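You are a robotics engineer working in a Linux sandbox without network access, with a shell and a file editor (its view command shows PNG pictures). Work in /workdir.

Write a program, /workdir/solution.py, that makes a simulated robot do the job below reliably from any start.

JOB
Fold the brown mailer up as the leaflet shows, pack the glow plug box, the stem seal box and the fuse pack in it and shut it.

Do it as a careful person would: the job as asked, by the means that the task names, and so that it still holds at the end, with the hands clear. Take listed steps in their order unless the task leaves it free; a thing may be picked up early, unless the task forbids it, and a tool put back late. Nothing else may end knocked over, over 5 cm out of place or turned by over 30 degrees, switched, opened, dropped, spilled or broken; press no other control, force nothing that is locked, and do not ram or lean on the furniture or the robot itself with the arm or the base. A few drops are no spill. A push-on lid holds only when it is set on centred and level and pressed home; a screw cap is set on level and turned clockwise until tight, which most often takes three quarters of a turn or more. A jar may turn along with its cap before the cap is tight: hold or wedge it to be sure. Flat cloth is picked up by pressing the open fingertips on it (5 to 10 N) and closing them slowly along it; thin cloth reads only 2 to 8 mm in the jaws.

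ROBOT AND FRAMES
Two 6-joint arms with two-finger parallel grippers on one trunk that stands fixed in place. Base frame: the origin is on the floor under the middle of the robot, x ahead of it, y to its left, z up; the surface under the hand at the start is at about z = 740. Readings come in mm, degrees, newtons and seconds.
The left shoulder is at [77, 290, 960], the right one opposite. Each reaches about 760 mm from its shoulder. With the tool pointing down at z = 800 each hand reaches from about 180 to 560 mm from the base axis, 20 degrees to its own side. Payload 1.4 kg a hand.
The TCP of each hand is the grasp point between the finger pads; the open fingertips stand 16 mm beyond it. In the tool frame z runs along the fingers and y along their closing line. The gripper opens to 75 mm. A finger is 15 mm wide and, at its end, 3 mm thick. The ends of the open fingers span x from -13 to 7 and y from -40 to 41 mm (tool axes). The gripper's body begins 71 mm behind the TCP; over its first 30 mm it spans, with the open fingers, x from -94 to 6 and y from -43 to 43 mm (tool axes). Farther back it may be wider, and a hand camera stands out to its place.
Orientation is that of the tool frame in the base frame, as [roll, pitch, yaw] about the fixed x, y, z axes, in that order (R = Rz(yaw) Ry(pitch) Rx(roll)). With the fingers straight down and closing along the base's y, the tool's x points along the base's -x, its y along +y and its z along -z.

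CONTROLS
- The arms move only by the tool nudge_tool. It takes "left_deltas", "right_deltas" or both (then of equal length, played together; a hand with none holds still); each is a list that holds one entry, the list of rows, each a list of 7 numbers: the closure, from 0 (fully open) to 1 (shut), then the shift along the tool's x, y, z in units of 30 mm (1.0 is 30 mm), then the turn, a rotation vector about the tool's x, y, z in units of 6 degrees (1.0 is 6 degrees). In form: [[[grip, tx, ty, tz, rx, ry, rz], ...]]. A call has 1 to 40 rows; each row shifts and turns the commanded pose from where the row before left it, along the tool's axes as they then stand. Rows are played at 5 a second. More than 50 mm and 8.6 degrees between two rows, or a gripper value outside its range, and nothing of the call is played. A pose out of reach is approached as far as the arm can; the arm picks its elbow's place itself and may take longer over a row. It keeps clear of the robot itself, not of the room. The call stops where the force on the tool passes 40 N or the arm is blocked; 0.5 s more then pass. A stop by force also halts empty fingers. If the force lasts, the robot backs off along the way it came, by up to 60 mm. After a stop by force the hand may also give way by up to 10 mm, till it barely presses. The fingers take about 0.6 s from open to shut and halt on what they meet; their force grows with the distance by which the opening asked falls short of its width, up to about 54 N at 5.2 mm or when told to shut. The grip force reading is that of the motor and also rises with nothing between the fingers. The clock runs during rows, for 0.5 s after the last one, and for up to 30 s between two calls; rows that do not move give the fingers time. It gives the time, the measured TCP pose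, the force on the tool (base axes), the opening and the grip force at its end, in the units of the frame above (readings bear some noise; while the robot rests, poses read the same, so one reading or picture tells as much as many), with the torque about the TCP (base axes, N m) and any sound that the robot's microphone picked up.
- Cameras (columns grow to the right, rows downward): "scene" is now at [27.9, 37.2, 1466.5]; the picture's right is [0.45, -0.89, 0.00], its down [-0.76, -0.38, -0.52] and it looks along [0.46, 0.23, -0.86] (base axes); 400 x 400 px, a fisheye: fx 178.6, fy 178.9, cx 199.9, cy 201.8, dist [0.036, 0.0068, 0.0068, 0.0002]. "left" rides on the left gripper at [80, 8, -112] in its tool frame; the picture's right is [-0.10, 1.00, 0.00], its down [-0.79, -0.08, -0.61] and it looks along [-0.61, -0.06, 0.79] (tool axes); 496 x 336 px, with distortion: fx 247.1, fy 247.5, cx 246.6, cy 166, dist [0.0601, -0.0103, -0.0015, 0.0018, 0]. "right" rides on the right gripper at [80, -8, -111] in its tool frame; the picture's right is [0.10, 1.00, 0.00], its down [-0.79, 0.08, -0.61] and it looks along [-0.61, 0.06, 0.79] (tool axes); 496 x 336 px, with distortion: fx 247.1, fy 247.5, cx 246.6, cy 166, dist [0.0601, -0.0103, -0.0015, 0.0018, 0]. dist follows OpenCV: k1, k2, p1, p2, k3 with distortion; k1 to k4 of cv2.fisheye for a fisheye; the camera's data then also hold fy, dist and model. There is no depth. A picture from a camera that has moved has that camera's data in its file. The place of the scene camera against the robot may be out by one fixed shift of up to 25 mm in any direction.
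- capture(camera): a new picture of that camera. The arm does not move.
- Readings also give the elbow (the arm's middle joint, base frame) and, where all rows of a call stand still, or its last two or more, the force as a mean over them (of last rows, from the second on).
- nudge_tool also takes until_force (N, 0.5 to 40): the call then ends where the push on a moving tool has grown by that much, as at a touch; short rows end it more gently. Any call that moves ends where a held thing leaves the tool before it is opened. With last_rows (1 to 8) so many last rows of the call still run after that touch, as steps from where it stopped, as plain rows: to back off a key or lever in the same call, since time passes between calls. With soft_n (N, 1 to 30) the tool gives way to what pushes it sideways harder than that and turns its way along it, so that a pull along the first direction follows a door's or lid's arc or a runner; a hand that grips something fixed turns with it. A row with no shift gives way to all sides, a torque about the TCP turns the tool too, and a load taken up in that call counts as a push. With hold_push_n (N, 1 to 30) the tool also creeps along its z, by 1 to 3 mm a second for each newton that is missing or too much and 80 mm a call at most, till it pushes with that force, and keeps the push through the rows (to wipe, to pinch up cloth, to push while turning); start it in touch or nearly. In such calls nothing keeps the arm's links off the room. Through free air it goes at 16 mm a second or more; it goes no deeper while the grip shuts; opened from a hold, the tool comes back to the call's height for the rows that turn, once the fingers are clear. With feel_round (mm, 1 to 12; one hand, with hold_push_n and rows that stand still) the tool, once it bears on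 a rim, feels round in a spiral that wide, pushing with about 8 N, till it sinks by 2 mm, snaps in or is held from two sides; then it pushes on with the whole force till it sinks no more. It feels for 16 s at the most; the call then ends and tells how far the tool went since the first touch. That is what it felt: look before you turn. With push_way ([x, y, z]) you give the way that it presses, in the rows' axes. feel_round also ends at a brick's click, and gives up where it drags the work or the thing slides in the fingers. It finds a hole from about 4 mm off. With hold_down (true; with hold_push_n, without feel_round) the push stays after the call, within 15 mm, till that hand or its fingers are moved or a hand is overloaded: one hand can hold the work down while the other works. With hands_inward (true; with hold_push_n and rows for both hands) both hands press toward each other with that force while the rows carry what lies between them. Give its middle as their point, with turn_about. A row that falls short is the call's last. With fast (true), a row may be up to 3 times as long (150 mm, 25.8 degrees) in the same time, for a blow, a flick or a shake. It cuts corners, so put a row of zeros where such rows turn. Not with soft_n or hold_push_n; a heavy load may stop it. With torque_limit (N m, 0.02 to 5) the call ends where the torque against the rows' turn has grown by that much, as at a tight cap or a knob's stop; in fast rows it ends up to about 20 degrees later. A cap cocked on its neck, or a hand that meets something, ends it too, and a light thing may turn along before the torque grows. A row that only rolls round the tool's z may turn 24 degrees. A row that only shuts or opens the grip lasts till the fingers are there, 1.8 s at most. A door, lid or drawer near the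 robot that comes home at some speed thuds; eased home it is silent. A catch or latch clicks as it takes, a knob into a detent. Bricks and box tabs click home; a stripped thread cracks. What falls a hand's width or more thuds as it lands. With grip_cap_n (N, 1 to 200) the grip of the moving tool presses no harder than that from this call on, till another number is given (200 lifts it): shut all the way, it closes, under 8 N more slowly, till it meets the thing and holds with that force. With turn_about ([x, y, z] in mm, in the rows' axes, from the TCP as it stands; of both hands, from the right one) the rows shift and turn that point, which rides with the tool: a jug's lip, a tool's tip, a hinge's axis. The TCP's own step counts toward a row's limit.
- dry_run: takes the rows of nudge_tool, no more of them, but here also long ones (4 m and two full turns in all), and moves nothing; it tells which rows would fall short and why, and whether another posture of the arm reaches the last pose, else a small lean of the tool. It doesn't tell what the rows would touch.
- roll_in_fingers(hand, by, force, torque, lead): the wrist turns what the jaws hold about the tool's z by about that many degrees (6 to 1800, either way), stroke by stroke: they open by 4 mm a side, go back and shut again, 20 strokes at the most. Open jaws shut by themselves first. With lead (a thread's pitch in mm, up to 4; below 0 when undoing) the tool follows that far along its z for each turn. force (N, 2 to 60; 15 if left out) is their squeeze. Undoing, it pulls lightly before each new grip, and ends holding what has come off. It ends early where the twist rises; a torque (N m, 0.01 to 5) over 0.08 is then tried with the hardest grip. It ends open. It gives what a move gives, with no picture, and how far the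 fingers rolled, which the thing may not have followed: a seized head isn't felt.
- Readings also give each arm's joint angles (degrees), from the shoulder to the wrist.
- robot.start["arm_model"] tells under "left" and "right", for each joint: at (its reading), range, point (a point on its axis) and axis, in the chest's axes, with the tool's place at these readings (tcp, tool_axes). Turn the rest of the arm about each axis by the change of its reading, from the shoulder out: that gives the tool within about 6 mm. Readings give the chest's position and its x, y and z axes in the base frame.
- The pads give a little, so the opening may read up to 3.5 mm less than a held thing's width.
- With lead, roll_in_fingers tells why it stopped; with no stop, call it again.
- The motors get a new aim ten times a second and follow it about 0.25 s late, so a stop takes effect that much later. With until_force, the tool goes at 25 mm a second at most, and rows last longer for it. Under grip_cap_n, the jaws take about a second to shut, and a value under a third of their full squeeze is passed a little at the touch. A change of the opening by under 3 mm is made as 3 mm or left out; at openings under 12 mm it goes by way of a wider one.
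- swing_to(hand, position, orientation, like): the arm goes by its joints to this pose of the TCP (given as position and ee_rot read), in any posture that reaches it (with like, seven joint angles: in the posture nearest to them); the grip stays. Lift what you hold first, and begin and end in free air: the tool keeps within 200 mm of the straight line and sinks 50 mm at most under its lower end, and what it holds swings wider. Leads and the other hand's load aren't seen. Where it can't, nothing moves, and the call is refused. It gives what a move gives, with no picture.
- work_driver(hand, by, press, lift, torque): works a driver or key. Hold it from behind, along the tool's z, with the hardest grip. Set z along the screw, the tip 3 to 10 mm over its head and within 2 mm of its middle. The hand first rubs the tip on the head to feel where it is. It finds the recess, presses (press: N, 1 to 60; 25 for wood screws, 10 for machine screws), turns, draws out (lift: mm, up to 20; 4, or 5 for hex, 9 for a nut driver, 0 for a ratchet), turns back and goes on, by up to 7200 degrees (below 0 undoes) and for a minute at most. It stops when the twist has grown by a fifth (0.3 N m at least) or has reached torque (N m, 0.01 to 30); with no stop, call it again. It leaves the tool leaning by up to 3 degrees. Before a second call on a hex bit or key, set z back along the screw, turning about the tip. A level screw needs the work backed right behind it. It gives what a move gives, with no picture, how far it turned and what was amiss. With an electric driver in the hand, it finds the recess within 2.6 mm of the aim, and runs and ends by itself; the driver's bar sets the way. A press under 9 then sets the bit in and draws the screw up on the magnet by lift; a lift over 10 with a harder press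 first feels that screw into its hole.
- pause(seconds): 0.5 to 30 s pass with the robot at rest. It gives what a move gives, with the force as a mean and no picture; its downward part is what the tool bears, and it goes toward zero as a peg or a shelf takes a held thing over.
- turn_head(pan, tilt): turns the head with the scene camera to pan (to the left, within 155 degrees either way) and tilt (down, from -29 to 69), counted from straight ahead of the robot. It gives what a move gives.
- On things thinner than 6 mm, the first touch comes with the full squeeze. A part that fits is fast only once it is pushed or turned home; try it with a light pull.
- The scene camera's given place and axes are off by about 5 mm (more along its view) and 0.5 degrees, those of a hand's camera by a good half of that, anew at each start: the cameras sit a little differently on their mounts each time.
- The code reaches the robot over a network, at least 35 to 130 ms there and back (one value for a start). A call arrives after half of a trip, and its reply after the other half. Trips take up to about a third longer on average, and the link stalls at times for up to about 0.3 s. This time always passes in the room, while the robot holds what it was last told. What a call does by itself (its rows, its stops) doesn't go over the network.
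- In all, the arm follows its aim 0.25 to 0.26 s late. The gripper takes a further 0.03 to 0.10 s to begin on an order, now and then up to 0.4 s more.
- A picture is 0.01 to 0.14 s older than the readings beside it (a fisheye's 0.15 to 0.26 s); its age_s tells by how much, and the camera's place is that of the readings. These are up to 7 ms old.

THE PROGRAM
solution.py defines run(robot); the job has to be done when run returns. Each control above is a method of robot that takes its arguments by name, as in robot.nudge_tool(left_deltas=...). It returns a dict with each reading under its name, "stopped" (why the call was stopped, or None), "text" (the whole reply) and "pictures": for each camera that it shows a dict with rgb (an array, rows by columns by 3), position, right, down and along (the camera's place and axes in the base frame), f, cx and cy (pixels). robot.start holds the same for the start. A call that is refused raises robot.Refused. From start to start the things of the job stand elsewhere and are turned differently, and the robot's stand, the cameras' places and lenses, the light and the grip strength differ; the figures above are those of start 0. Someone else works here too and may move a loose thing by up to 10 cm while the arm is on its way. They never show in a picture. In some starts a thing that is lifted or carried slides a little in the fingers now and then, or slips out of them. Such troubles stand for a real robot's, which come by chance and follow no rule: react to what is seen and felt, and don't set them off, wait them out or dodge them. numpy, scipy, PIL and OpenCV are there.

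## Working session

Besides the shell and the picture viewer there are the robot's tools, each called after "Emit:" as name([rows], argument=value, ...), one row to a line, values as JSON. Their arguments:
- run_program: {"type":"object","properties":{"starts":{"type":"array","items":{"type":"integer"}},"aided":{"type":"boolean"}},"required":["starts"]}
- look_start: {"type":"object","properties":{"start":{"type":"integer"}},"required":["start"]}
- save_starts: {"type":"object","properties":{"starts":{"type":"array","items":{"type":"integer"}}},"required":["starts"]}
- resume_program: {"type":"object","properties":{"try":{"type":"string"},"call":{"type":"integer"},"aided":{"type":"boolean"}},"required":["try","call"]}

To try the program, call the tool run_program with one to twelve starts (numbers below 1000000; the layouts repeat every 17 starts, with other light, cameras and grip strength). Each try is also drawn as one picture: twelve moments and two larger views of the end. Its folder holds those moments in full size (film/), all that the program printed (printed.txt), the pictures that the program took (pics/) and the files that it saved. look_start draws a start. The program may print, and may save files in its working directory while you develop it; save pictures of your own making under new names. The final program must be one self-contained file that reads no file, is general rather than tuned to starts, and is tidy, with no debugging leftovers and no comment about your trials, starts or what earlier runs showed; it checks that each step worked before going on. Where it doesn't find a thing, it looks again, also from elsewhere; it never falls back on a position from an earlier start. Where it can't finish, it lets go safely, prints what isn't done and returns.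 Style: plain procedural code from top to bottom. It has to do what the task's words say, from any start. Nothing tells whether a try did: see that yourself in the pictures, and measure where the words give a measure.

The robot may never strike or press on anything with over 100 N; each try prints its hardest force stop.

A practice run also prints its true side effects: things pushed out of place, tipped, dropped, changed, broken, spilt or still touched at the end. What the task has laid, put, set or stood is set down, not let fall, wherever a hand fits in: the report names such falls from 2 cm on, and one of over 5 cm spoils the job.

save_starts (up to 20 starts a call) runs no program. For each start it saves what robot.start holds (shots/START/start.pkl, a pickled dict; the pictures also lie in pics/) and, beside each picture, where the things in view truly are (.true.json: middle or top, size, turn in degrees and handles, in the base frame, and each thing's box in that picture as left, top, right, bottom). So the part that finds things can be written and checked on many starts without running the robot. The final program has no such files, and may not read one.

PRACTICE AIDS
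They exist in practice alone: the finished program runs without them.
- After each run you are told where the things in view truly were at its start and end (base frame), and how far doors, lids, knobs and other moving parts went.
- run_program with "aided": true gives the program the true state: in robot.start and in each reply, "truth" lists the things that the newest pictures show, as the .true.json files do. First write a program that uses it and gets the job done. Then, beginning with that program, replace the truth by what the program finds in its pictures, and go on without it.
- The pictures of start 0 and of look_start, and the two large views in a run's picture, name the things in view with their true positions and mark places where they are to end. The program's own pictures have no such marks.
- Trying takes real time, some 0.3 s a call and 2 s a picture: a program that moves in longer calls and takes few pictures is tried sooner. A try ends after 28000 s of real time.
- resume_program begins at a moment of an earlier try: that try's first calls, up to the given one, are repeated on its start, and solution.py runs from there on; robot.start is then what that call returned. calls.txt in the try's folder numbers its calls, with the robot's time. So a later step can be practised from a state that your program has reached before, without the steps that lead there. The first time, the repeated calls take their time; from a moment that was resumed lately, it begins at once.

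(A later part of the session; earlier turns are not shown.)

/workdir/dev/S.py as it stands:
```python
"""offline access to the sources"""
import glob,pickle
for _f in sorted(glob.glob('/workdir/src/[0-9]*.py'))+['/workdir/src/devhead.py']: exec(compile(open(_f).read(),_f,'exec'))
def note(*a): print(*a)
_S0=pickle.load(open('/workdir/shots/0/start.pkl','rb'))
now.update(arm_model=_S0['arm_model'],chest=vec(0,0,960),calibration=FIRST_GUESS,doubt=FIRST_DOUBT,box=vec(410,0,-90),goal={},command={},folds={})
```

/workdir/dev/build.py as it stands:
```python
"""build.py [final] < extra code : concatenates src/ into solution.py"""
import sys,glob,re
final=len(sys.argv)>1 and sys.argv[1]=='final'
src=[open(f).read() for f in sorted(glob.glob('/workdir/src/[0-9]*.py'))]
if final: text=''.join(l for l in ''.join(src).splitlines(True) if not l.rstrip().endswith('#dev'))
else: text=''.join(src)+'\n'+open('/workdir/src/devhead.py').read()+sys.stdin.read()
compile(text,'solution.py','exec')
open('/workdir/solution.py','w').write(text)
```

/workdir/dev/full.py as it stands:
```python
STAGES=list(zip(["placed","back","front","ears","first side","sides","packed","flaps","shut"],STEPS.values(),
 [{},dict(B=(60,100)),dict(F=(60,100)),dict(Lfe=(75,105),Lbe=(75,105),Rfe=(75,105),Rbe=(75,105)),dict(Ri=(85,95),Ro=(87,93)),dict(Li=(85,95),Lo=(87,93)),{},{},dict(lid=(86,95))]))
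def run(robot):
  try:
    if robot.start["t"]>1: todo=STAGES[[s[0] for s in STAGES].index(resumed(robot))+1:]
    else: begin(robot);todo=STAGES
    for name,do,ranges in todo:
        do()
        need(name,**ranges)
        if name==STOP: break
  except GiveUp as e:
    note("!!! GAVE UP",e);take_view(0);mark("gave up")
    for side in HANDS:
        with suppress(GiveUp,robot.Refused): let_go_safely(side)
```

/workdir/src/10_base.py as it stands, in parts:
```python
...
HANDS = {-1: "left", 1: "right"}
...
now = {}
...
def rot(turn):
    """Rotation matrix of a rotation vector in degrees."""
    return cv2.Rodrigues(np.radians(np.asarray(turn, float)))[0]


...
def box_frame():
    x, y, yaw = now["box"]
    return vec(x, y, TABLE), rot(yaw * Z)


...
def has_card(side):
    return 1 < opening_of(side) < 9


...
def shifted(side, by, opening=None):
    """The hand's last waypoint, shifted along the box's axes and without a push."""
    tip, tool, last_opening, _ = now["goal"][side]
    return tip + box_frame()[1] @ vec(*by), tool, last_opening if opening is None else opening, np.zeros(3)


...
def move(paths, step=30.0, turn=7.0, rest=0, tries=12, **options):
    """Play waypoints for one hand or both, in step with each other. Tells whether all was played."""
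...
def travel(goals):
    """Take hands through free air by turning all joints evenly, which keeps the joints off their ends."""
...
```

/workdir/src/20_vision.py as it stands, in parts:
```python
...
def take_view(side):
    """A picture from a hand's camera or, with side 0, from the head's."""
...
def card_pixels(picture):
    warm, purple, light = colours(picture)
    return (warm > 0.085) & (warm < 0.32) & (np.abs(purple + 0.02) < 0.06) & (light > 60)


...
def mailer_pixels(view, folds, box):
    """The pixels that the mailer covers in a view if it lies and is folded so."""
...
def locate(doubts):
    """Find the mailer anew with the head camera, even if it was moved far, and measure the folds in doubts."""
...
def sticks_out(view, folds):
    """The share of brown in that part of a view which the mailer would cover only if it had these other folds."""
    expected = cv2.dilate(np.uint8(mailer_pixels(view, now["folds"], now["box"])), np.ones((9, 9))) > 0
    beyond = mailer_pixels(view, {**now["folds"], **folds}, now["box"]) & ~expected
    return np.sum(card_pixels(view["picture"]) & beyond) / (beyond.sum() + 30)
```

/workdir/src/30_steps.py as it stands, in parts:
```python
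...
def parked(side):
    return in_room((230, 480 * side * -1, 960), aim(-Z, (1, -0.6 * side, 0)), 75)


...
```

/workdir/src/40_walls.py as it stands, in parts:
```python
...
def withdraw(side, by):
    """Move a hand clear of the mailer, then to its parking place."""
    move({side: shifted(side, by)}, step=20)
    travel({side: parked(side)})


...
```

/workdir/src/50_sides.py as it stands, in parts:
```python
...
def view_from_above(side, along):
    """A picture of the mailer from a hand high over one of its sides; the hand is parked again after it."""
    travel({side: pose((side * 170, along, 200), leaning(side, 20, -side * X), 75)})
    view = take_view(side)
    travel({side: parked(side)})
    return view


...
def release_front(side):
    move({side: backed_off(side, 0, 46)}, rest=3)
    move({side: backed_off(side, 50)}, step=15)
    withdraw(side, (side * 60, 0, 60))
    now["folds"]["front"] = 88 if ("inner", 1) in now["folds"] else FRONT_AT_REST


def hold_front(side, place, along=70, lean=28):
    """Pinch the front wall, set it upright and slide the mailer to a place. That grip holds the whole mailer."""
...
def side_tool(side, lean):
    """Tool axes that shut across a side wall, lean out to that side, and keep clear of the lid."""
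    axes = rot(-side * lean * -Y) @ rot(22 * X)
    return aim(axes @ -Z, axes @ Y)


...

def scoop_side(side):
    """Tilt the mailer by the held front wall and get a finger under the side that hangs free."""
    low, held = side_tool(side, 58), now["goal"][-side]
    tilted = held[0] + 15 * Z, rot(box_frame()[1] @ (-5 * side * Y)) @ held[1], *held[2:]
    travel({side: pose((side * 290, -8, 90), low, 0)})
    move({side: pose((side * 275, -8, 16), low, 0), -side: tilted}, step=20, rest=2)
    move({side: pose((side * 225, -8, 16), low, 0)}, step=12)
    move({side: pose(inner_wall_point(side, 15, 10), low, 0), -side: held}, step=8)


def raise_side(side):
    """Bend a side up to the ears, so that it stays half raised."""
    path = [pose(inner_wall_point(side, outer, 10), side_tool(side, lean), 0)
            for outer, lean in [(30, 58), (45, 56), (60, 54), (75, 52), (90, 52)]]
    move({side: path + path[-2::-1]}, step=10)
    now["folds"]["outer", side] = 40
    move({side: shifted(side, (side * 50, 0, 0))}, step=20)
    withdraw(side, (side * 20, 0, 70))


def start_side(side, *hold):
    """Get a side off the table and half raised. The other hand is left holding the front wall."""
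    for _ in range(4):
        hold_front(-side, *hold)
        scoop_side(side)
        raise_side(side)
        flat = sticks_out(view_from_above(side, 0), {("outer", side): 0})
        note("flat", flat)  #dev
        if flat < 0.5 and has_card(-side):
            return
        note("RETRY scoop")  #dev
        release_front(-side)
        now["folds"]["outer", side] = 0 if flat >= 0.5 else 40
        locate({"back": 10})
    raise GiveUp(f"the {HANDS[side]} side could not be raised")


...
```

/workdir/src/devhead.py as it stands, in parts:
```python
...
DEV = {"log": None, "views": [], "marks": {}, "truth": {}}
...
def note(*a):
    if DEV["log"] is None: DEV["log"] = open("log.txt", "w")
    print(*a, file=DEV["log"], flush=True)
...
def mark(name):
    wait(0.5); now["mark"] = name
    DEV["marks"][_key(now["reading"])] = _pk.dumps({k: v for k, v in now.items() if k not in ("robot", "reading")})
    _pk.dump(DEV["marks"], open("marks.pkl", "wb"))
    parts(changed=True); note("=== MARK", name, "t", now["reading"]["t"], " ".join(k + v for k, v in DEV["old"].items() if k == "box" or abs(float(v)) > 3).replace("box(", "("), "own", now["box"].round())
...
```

```bash
cd /workdir && sed -n '72,89p' src/50_sides.py; sed -n '156,161p' src/40_walls.py; cat > dev/tflat.py <<'E'
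from S import *
from collections import defaultdict
R=defaultdict(list);A=defaultdict(list)
def area(v,folds):
    e=cv2.dilate(np.uint8(mailer_pixels(v,now["folds"],now["box"])),np.ones((9,9)))>0
    return int((mailer_pixels(v,{**now["folds"],**folds},now["box"])&~e).sum())
def lead(v,side):
    card=card_pixels(v['picture']);up,flat=(mailer_pixels(v,{**now['folds'],('outer',side):a},now['box']) for a in (38,0))
    return round(card[up&~flat].mean()-card[flat&~up].mean(),2)
for d in sorted(glob.glob('/workdir/runs/07[69]_*')+glob.glob('/workdir/runs/080_*')):
    last={}
    for f in sorted(glob.glob(d+'/view*.pkl')):
        v=pickle.load(open(f,'rb'));fo=v['now']['folds']
        now.update({k:v['now'][k] for k in('box','calibration','folds')})
        if v['side']:
            for k in fo:
                if not isinstance(k,str) and k[0].endswith('ear') and k not in last and k[1]==v['side']: A[k].append(area(v,{k:15}));last[k]=1
            if fo.get('lid',0)>80: A['lid'].append(min(area(v,{"lid":l,"tuck":56}) for l in (25,54)))
            continue
        if fo.get('front',0)>60 and 'front' not in last: A['front'].append(area(v,{'front':25}));last['front']=1
        if not v['truth'] or fo.get('front',0)<60 or 'tuck' in fo: continue
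        T={t['name'][13:]:t['now'] for t in v['truth'] if 'now' in t}
        for side in HANDS:
            a=T.get(HANDS[side]+' outer wall')
            if a is None or a>70 or ('inner',side) in fo or (side<0 and ('inner',1) not in fo): continue
            if side>0 and sum(not isinstance(k,str) and k[0].endswith('ear') for k in fo)<4: continue
            R[side,'flat' if a<5 else 'up'].append(lead(v,side))
for k,v in R.items(): print(k,len(v),np.percentile(v,[0,10,50,90,100]).round(2).tolist())
for k,v in A.items(): print(k,len(v),min(v),max(v))
E
cd dev && python3 tflat.py
```

```text
def fold_ear(side, wall):
    """Sweep an ear inward, far enough that it springs back to square."""
    upright = now["folds"][wall]
    outside, yielded, seen_from = (-24, upright, 60) if wall == "front" else (-34, upright - 8, -70)
    start = ear_pusher(side, wall, outside, upright)
    for _ in range(3):
        travel({side: beside(start, (side * 110, -10, 70))})
        move({side: [beside(start, (side * 45, 0, 10)), start]}, step=20)
        move({side: [ear_pusher(side, wall, angle, upright) for angle in range(-10, 100, 12)]}, step=6, rest=1)
        move({side: [ear_pusher(side, wall, angle, yielded) for angle in range(114, 175, 12)]}, step=6, rest=3)
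        move({side: [ear_pusher(side, wall, angle, upright) for angle in range(150, 50, -15)]}, step=10)
        now["folds"][wall + " ear", side] = 84
        move({side: shifted(side, (side * 80, 0, 50))}, step=20)
        if sticks_out(view_from_above(side, seen_from), {(wall + " ear", side): 15}) < 0.5:
            return
        note("RETRY ear")  #dev
    raise GiveUp(f"an ear of the {wall} wall could not be folded in")

    swing_wall(1, "front", [(131, -6, *last), (105, 0, *last), (80, 3, *last)], 39, -1)
    let_go(1)
    now["folds"]["front"] = FRONT_AT_REST
    if sticks_out(locate({"back": 5}), {"front": 25}) > 0.6:
        raise GiveUp("the front wall does not stay up")
(1, 'flat') 85 [-0.99, -0.93, -0.8, -0.29, -0.06]
(1, 'up') 28 [-0.01, 0.0, 0.34, 0.74, 0.78]
(-1, 'flat') 29 [-0.99, -0.97, -0.88, -0.67, -0.59]
front 14 552 645
('back ear', -1) 14 0 0
('front ear', -1) 14 393 596
('back ear', 1) 14 254 423
('front ear', 1) 14 384 526
lid 12 2970 3238
```

```bash
cd /workdir && sed -n '/^def fold_ears/,/^def lock_right_side/p' src/50_sides.py; grep -n '"back ear"\|wall + " ear"' src/*.py | cut -c1-160; cat > dev/tear.py <<'E'
from S import *
def area(v,folds):
    e=cv2.dilate(np.uint8(mailer_pixels(v,now["folds"],now["box"])),np.ones((9,9)))>0
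    return int((mailer_pixels(v,{**now["folds"],**folds},now["box"])&~e).sum())
for d in glob.glob('/workdir/runs/079_*'):
    for f in sorted(glob.glob(d+'/view*.pkl')):
        v=pickle.load(open(f,'rb'));fo=v['now']['folds']
        now.update({k:v['now'][k] for k in('box','calibration','folds')})
        if v['side']<0 and ('back ear',-1) in fo and ('inner',1) not in fo: print(f[-7:],{k:round(a) for k,a in fo.items()},area(v,{('back ear',-1):15}))
E
cd dev && python3 tear.py
```

```text
def fold_ears():
    """Fold in the ears of each side while the other hand holds the front wall."""
    for side in HANDS:
        hold_front(-side, NEAR_PLACE)
        fold_ear(side, "front")
        measure([take_view(0)], {"back": 10})
        fold_ear(side, "back")
        release_front(-side)
        locate({"back": 10})


def release_ears():
    move({-1: [shifted(-1, (-2, -2, 10)), shifted(-1, (-12, -8, 24))]}, step=8)
    withdraw(-1, (-80, -15, 40))


def lock_right_side():
src/20_vision.py:29:            ("back ear", "back", 99.8, ear),
src/40_walls.py:50:    axes, shift = panel_frames({wall: wall_angle, (wall + " ear", side): ear_angle})[wall + " ear", side]
src/40_walls.py:79:    now["folds"].update({wall: wall_angle - 6, (wall + " ear", side): ear_angle})
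src/40_walls.py:115:        measure([take_view(0)], {"back": 10, ("back ear", 1): 10})
src/40_walls.py:118:        measure([take_view(0), take_view(-1)], {"back": 5, ("back ear", 1): 5}, (5, 5, 2), (12, 8, 5, 4, 3))
src/40_walls.py:144:    locate({"back": 10, ("back ear", 1): 15})
src/50_sides.py:63:    ear = wall + " ear", side
src/50_sides.py:83:        now["folds"][wall + " ear", side] = 84
src/50_sides.py:85:        if sticks_out(view_from_above(side, seen_from), {(wall + " ear", side): 15}) < 0.5:
src/50_sides.py:143:    edge = on_panel(("back ear", side), (side * 123, 130.7, 1.5), {"back": back, ("back ear", side): 88})
src/devhead.py:6:    for _k, _v in {"front ear": "fe", "back ear": "be", "outer wall": "o", "wall top": "t", "inner wall": "i", "lid wing": "w"}.items():
068.pkl {'back': 69, ('back ear', 1): 28, ('back ear', -1): 0, 'front': 88, ('front ear', 1): 3, ('front ear', -1): 84} 0
070.pkl {'back': 70, ('back ear', 1): 28, ('back ear', -1): 84, 'front': 88, ('front ear', 1): 3, ('front ear', -1): 84} 1545
```

```bash
cd /workdir && python3 - <<'E'
p='src/50_sides.py';s=open(p).read()
s=s.replace('''def scoop_side(side):
    """Tilt the mailer by the held front wall and get a finger under the side that hangs free."""
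    low, held = side_tool(side, 58), now["goal"][-side]
    tilted = held[0] + 15 * Z, rot(box_frame()[1] @ (-5 * side * Y)) @ held[1], *held[2:]
''','''def scoop_side(side, lift):
    """Lift and tilt the mailer by the held front wall and get a finger under the side that hangs free."""
    low, held = side_tool(side, 58), now["goal"][-side]
    tilted = held[0] + lift * Z, rot(box_frame()[1] @ (-lift / 3 * side * Y)) @ held[1], *held[2:]
''')
s=s.replace('''    now["folds"]["outer", side] = 40
    move({side: shifted(side, (side * 50, 0, 0))}, step=20)
    withdraw(side, (side * 20, 0, 70))
''','''    move({side: shifted(side, (side * 50, 0, 0))}, step=20)
    withdraw(side, (side * 20, 0, 70))
    travel({side: parked(side)})


def is_raised(side):
    """Whether the head camera shows a side half raised rather than flat."""
    view = take_view(0)
    card = card_pixels(view["picture"])
    raised, flat = (mailer_pixels(view, {**now["folds"], ("outer", side): angle}, now["box"]) for angle in (38, 0))
    note("raised", card[raised & ~flat].mean().round(2), card[flat & ~raised].mean().round(2))  #dev
    return card[raised & ~flat].mean() > card[flat & ~raised].mean()
''')
s=s.replace('''    for _ in range(4):
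        hold_front(-side, *hold)
        scoop_side(side)
        raise_side(side)
        flat = sticks_out(view_from_above(side, 0), {("outer", side): 0})
        note("flat", flat)  #dev
        if flat < 0.5 and has_card(-side):
            return
        note("RETRY scoop")  #dev
        release_front(-side)
        now["folds"]["outer", side] = 0 if flat >= 0.5 else 40
        locate({"back": 10})
''','''    for lift in (15, 20, 24, 24):
        hold_front(-side, *hold)
        scoop_side(side, lift)
        raise_side(side)
        raised = is_raised(side)
        now["folds"]["outer", side] = 40 if raised else 0
        if raised and has_card(-side):
            return
        note("RETRY scoop")  #dev
        release_front(-side)
        locate({"back": 10})
''')
open(p,'w').write(s)
E
grep -n "scoop_side\|raise_side\|start_side" src/*.py; sed -n '/^def lock_right_side/,/^def lock_left_side/p' src/50_sides.py; sed -n '/^def withdraw/,/^$/p' src/*.py
cat > dev/miss.py <<'E'
_scoop = scoop_side
def scoop_side(side, lift):
    _scoop(side, 0 if lift == 15 else lift)
E
(echo 'STOP="sides"'; cat dev/full.py dev/miss.py) | python3 dev/build.py; grep -n "MARK ears" runs/079_*/log.txt | cut -c1-40; grep -n " 780.8 s" runs/079_*/calls.txt
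```

```text
src/50_sides.py:103:def scoop_side(side, lift):
src/50_sides.py:113:def raise_side(side):
src/50_sides.py:132:def start_side(side, *hold):
src/50_sides.py:136:        scoop_side(side, lift)
src/50_sides.py:137:        raise_side(side)
src/50_sides.py:272:    start_side(1, NEAR_PLACE)
src/50_sides.py:291:    start_side(-1, FAR_PLACE, 58, 22)
def lock_right_side():
    """Roll the right side in while the left hand keeps both walls upright, and lock it."""
    start_side(1, NEAR_PLACE)
    release_front(-1)
    for _ in range(3):
        locate({"back": 10, ("outer", 1): 10})
        hold_front(1, NEAR_PLACE, 50, 15)
        clamp_ears(-1)
        release_front(1)
        if roll_side(1):
            mark("rolled")  #dev
            set_jaws(-1, 63)
            straddle_side(1)
            set_jaws(-1, 68)
            return seat_tabs(1, release_ears)
        release_ears()
        now["folds"].update(front=FRONT_AT_REST, back=60)
    raise GiveUp("the right side could not be rolled in")


def lock_left_side():
def withdraw(side, by):
    """Move a hand clear of the mailer, then to its parking place."""
    move({side: shifted(side, by)}, step=20)
    travel({side: parked(side)})

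208:=== MARK ears t 780.8 (376,-1,-90) F
418:418 780.8 s pause
```

```bash
cd /workdir && python3 - <<'E'
p='src/50_sides.py';s=open(p).read()
s=s.replace('''    withdraw(side, (side * 20, 0, 70))
    travel({side: parked(side)})
''','''    withdraw(side, (side * 20, 0, 70))
''')
open(p,'w').write(s)
E
(echo 'STOP="sides"'; cat dev/full.py dev/miss.py) | python3 dev/build.py
```

```text
(no output)
```

Emit:
resume_program(try="079_start867007", call=418, aided=true)

```text
start 867007: the program ran to its end; ended at 1231 s after 230 calls; force stops 0; side effects: none; picture: runs/085_start867007/film.png
truly, at the start (base frame, mm): brown mailer middle [347.0, 171.0, 741.0], turned -99.0 degrees; glow plug box middle [288.0, 499.0, 748.0], turned -134.0 degrees; brown mailer inside top [351.0, 171.0, 743.0], turned -99.0 degrees; stem seal box middle [424.0, -156.0, 748.0], turned 95.0 degrees; fuse pack middle [237.0, -204.0, 748.0], turned -105.0 degrees; brown mailer right wall top middle [317.0, -6.0, 741.0], turned to 0.0 degrees (shut 90.0, open 0.0); brown mailer left outer wall middle [370.0, 309.0, 741.0], turned to 0.0 degrees (shut 90.0, open 0.0); brown mailer right inner wall middle [311.0, -45.0, 741.0], turned to 0.0 degrees (shut 90.0, open 0.0); brown mailer right outer wall middle [324.0, 33.0, 741.0], turned to -0.0 degrees (shut 90.0, open 0.0); brown mailer left wall top middle [377.0, 349.0, 741.0], turned to 0.0 degrees (shut 90.0, open 0.0); brown mailer left front ear middle [273.0, 313.0, 741.0], turned to -0.0 degrees (shut 90.0, open 0.0); brown mailer right front ear middle [231.0, 61.0, 741.0], turned to -0.0 degrees (shut 90.0, open 0.0); brown mailer left inner wall middle [383.0, 387.0, 741.0], turned to 0.0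 degrees (shut 90.0, open 0.0); brown mailer left back ear middle [463.0, 281.0, 741.0], turned to 0.0 degrees (shut 90.0, open 0.0); brown mailer front wall middle [251.0, 187.0, 741.0], turned to 0.0 degrees (shut 90.0, open 0.0); brown mailer right back ear middle [421.0, 29.0, 741.0], turned to 0.0 degrees (shut 90.0, open 0.0)
truly, at the end (base frame, mm): brown mailer middle [421.0, 8.0, 741.0], turned -94.0 degrees; glow plug box middle [288.0, 499.0, 748.0], turned -134.0 degrees; brown mailer inside top [425.0, 8.0, 743.0], turned -94.0 degrees; stem seal box middle [625.0, -385.0, 748.0], turned -1.0 degrees; fuse pack middle [502.0, -384.0, 748.0], turned 180.0 degrees
truly, parts that move: brown mailer right wall top turns from 90 (shut) to 0 (open) degrees: 0 at the start, -0.1 to 99.3 on the way, 89.5 at the end; brown mailer left outer wall turns from 90 (shut) to 0 (open) degrees: 0 at the start, -0.8 to 90.3 on the way, 89.6 at the end; brown mailer right inner wall turns from 90 (shut) to 0 (open) degrees: 0 at the start, 0 to 112.8 on the way, 90 at the end; brown mailer right outer wall turns from 90 (shut) to 0 (open) degrees: -0 at the start, -0 to 90.4 on the way, 89.6 at the end; brown mailer left wall top turns from 90 (shut) to 0 (open) degrees: 0 at the start, -0.1 to 99.8 on the way, 91.4 at the end; brown mailer left front ear turns from 90 (shut) to 0 (open) degrees: -0 at the start, -0 to 165.3 on the way, 89.5 at the end; brown mailer right front ear turns from 90 (shut) to 0 (open) degrees: -0 at the start, -4.5 to 164.9 on the way, 89.5 at the end; brown mailer left inner wall turns from 90 (shut) to 0 (open) degrees: 0 at the start, 0 to 109.7 on the way, 88 at the end
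```

```bash
cd /workdir && python3 dev/build.py final; grep "resumed\|scoop\|^raised\|raise_side\|MARK\|RETRY\|!!" runs/085_*/log.txt | cut -c1-190
```

```text
resumed 079_start867007/marks.pkl 0.9
798 scoop_side r[279. -10.  15.] e[ 4. -2. -1.] F[-0.  1. -1.] o0 l[-72. -65.  55.] e[-2. -4.  1.] F[-0.  2. -1.] o2  box(375,-3,-90)
800 scoop_side r[226. -14.  15.] e[ 1. -6. -1.] F[-2. -1.  2.] o0  
801 scoop_side r[224.  -8.  39.] e[ 3. -0. -1.] F[-2. -2.  3.] o0 l[-72. -65.  55.] e[-2. -4.  1.] F[ 1.  2. -2.] o2  
809 raise_side r[210.  -7.  67.] e[ 3.  1. -2.] F[ 2.  2. -1.] o0  
810 raise_side r[261.  -6.  66.] e[ 5.  2. -3.] F[ 2.  2. -1.] o0  
raised 0.0 0.84
RETRY scoop
842 scoop_side r[279. -10.  13.] e[ 4. -2. -3.] F[-1. -0. -2.] o0 l[-77. -68.  71.] e[-6. -7. -3.] F[-2. -2.  1.] o2  box(371,-3,-90 z17 t8) F=83 Lo=5
844 scoop_side r[227. -11.  13.] e[ 2. -3. -3.] F[-3. -1.  3.] o0  Ro=2 Rt=1
846 scoop_side r[224.  -8.  37.] e[ 3.  0. -3.] F[-2. -1.  4.] o0 l[-69. -69.  56.] e[ 1. -8.  2.] F[ 3.  4. -2.] o2  box(371,-6,-90 z2 t1) F=89 Lo=1 Ri=7 Ro=15 Rt=8
854 raise_side r[211.  -6.  66.] e[ 4.  2. -3.] F[ 2.  2. -2.] o0  Ri=1 Ro=39 Rt=1
855 raise_side r[263.  -5.  66.] e[ 6.  3. -3.] F[ 2.  1. -2.] o0  
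raised 0.82 0.09
=== MARK rolled t 924.5 (384,-5,-91) B=90 F=90 Lbe=86 Lfe=90 Rbe=90 Rfe=90 Ro=90 Ri=45 Rt=99 own [382.  -3. -91.]
931 straddle_s r[96. -4. 12.] e[-1.  4.  0.] F[1. 0. 0.] o22  box(387,-4,-91) Lfe=90 Rbe=89 Ri=90 Ro=89 Rt=79 !! stopped in row 6 (right hand): LEFT
934 move l[-75.  -6.  74.] e[  1. -10.  -1.] F[ 1.  1. -3.] o63 r[99. -4. 12.] e[1. 4. 0.] F[-0. -0. -0.] o15  box(389,-5,-92) F=90 Lbe=84 Lfe=92 Rbe=90 Ri=106 Ro=90 Rt=70 !! stopped in row 
944 lock_right l[-74.  -6.  75.] e[ 1. -9.  0.] F[ 1.  2. -3.] o68  box(390,-5,-93) F=86 !! stopped in row 1 (right hand): LEFT
960 pinch_unde r[101.  20.  15.] e[2. 4. 4.] F[ 1.  0. -4.] o10  Lfe=94 Ri=110 Rt=69 !! stopped in row 2 (right hand): LEFT
961 move l[-74.  -4.  75.] e[ 1. -8.  0.] F[ 1. -0. -2.] o68 r[101.  20.  15.] e[1. 4. 5.] F[-1.  1. -4.] o8  Lbe=86 Lfe=90 Ri=111 Rt=70 !! stopped in row 2 (right hand): LEFT
993 pinch_unde r[99. 23. 16.] e[-1.  7.  9.] F[-2.  1. -5.] o10  Rfe=91 Ri=110 Rt=69 !! stopped in row 3 (right hand): LEFT
1050 pinch_unde r[95. 26. 16.] e[-5. 10.  6.] F[-0.  1. -2.] o9  box(392,3,-91) !! stopped in row 2 (right hand): LEFT
=== MARK first side t 1090.7 (385,-5,-91) B=88 F=88 Lbe=82 Lfe=88 Rbe=90 Rfe=90 Ro=90 Ri=90 Rt=90 own [385.  -5. -91.]
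1108 scoop_side l[-277.  -10.   14.] e[-2. -2. -2.] F[-1.  0. -2.] o0 r[ 57. -61.  55.] e[-2.  2.  1.] F[-1.  2. -1.] o2  
1109 scoop_side l[-226.  -12.   13.] e[-1. -4. -3.] F[ 2. -3.  3.] o0  
1111 scoop_side l[-222.   -8.   38.] e[-1.  0. -2.] F[ 1. -1.  2.] o0 r[ 57. -61.  55.] e[-2.  2.  1.] F[-0.  2. -1.] o2  
1119 raise_side l[-208.   -9.   69.] e[-1. -1. -1.] F[-2.  2. -2.] o0  
1120 raise_side l[-260.   -5.   68.] e[-3.  3. -1.] F[-2.  3. -1.] o0  
raised 0.0 0.97
RETRY scoop
1150 scoop_side l[-277.   -8.   16.] e[-2.  0.  0.] F[ 0. -0. -2.] o0 r[ 62. -67.  70.] e[ 4. -5. -4.] F[ 3. -2.  2.] o2  box(409,9,-94 z20 t5)
1152 scoop_side l[-225.  -12.   14.] e[ 0. -4. -2.] F[ 3. -1.  2.] o0  box(410,7,-94 z20 t5) Li=1 Lo=2 Lt=1
1154 scoop_side l[-222.   -7.   38.] e[-2.  1. -2.] F[ 2. -2.  3.] o0 r[ 53. -62.  56.] e[-5.  1.  2.] F[-3.  2. -2.] o2  box(417,13,-93 z4 t2) Li=7 Lo=15 Lt=8
1162 raise_side l[-208.   -8.   69.] e[-2.  0. -0.] F[-2.  2. -1.] o0  box(416,7,-93) Lbe=83 Lfe=89 Li=1 Lo=39 Lt=1
1163 raise_side l[-259.   -7.   68.] e[-2.  1. -2.] F[-2.  2. -2.] o0  
raised 0.75 0.0
1188 straddle_s l[-95.  -4.  15.] e[3. 4. 3.] F[-0. -1. -0.] o16  box(417,2,-94) Li=106 Lt=70 !! stopped in row 8 (left hand): LEFT
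=== MARK sides t 1230.8 (421,8,-94) B=89 F=89 Lbe=90 Lfe=90 Li=88 Lo=90 Lt=91 Rbe=90 Rfe=90 Ro=90 Ri=90 Rt=90 own [420.   9. -94.]
```

```bash
cd /workdir && sed -n '/^def pinch_under_palm/,/^def fold_ears/p' src/50_sides.py; awk '/MARK rolled/{f=1} /MARK first side/{f=0} f' runs/085_*/log.txt | grep -i "retry\|click\|heard" | cut -c1-150; for r in runs/076_* runs/079_* runs/080_*; do grep -c "RETRY seat\|RETRY tab" $r/log.txt; done | tr '\n' ' '; cat runs/07[0-9]_*/log.txt runs/080_*/log.txt | grep -o "^RETRY [a-z]*" | sort | uniq -c; ls -d runs/07[0-9]_*/log.txt | wc -l
```

```text
def pinch_under_palm(side, depth, opening, squeeze=200):
    """Lower the palm on a side till it trails its waypoint by a depth or presses hard, and pinch the side once."""
    for _ in range(8):
        more = depth + lag_of(side)[2]
        if abs(more) < 0.8 or more > 0 and (tip_of(side)[2] < 6 or push_of(side)[2] < -22):
            break
        move({side: shifted(side, -np.clip(more, -3, 3) * Z)}, rest=1)
    report([side])  #dev
    set_jaws(side, opening, 4 if squeeze > 8 else 9, grip_cap_n=squeeze)
    set_jaws(side, 15, 2, grip_cap_n=200)


def find_slots(side, depths):
    """Pinch a side in several ways under a growing load till its tabs click into their slots."""
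    for depth in depths:
        for opening, squeeze in [(8, 200), (0, 7), (9, 200), (0, 200)]:
            if not now["clicks"]:
                pinch_under_palm(side, depth, opening, squeeze)


def seat_tabs(side, release_walls):
    """Get the tabs of a straddled side into their slots, let go with the other hand and press them home."""
    find_slots(side, (3.5, 5, 7, 5, 8))
    release_walls()
    find_slots(side, (5, 8, 10, 7, 10, 10))
    if not now["clicks"]:
        raise GiveUp(f"the tabs of the {HANDS[side]} side do not click in")
    for depth in (7, 9):
        pinch_under_palm(side, depth, 0)
    move({side: [shifted(side, 8 * Z), shifted(side, 19 * Z, 30)]}, step=5, rest=1)
    move({side: backed_off(side, 75)}, step=15)
    withdraw(side, (side * 80, 0, 30))
    locate({"back": 5})


def fold_ears():
1070 pinch_unde r[93. 26. 14.] e[-6. 10.  8.] F[  2.   1. -12.] o10  box(390,5,-90 z2 t1) B=86 F=86 Ri=99 Rt=81 heard: click, click
0 0 0 0 0 0 0 0 0 0 0 0 0 0       5 RETRY pack
      1 RETRY peel
      6 RETRY place
     17 RETRY seat
      3 RETRY shut
55
```

```bash
cd /workdir && python3 dev/build.py final && python3 dev/lint.py | grep -v shadows; cp solution.py bak/final_086.py && rm -rf bak/src_086 && cp -r src bak/src_086 && grep -c "note(\|#dev\|truth\|DEV\|mark(" solution.py; ls runs | sed 's/.*start//' | sort -n | uniq | awk '$1>=940000' | wc -l
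```

```text
unused top {'_'}
lines 1880 long []
0
0
```

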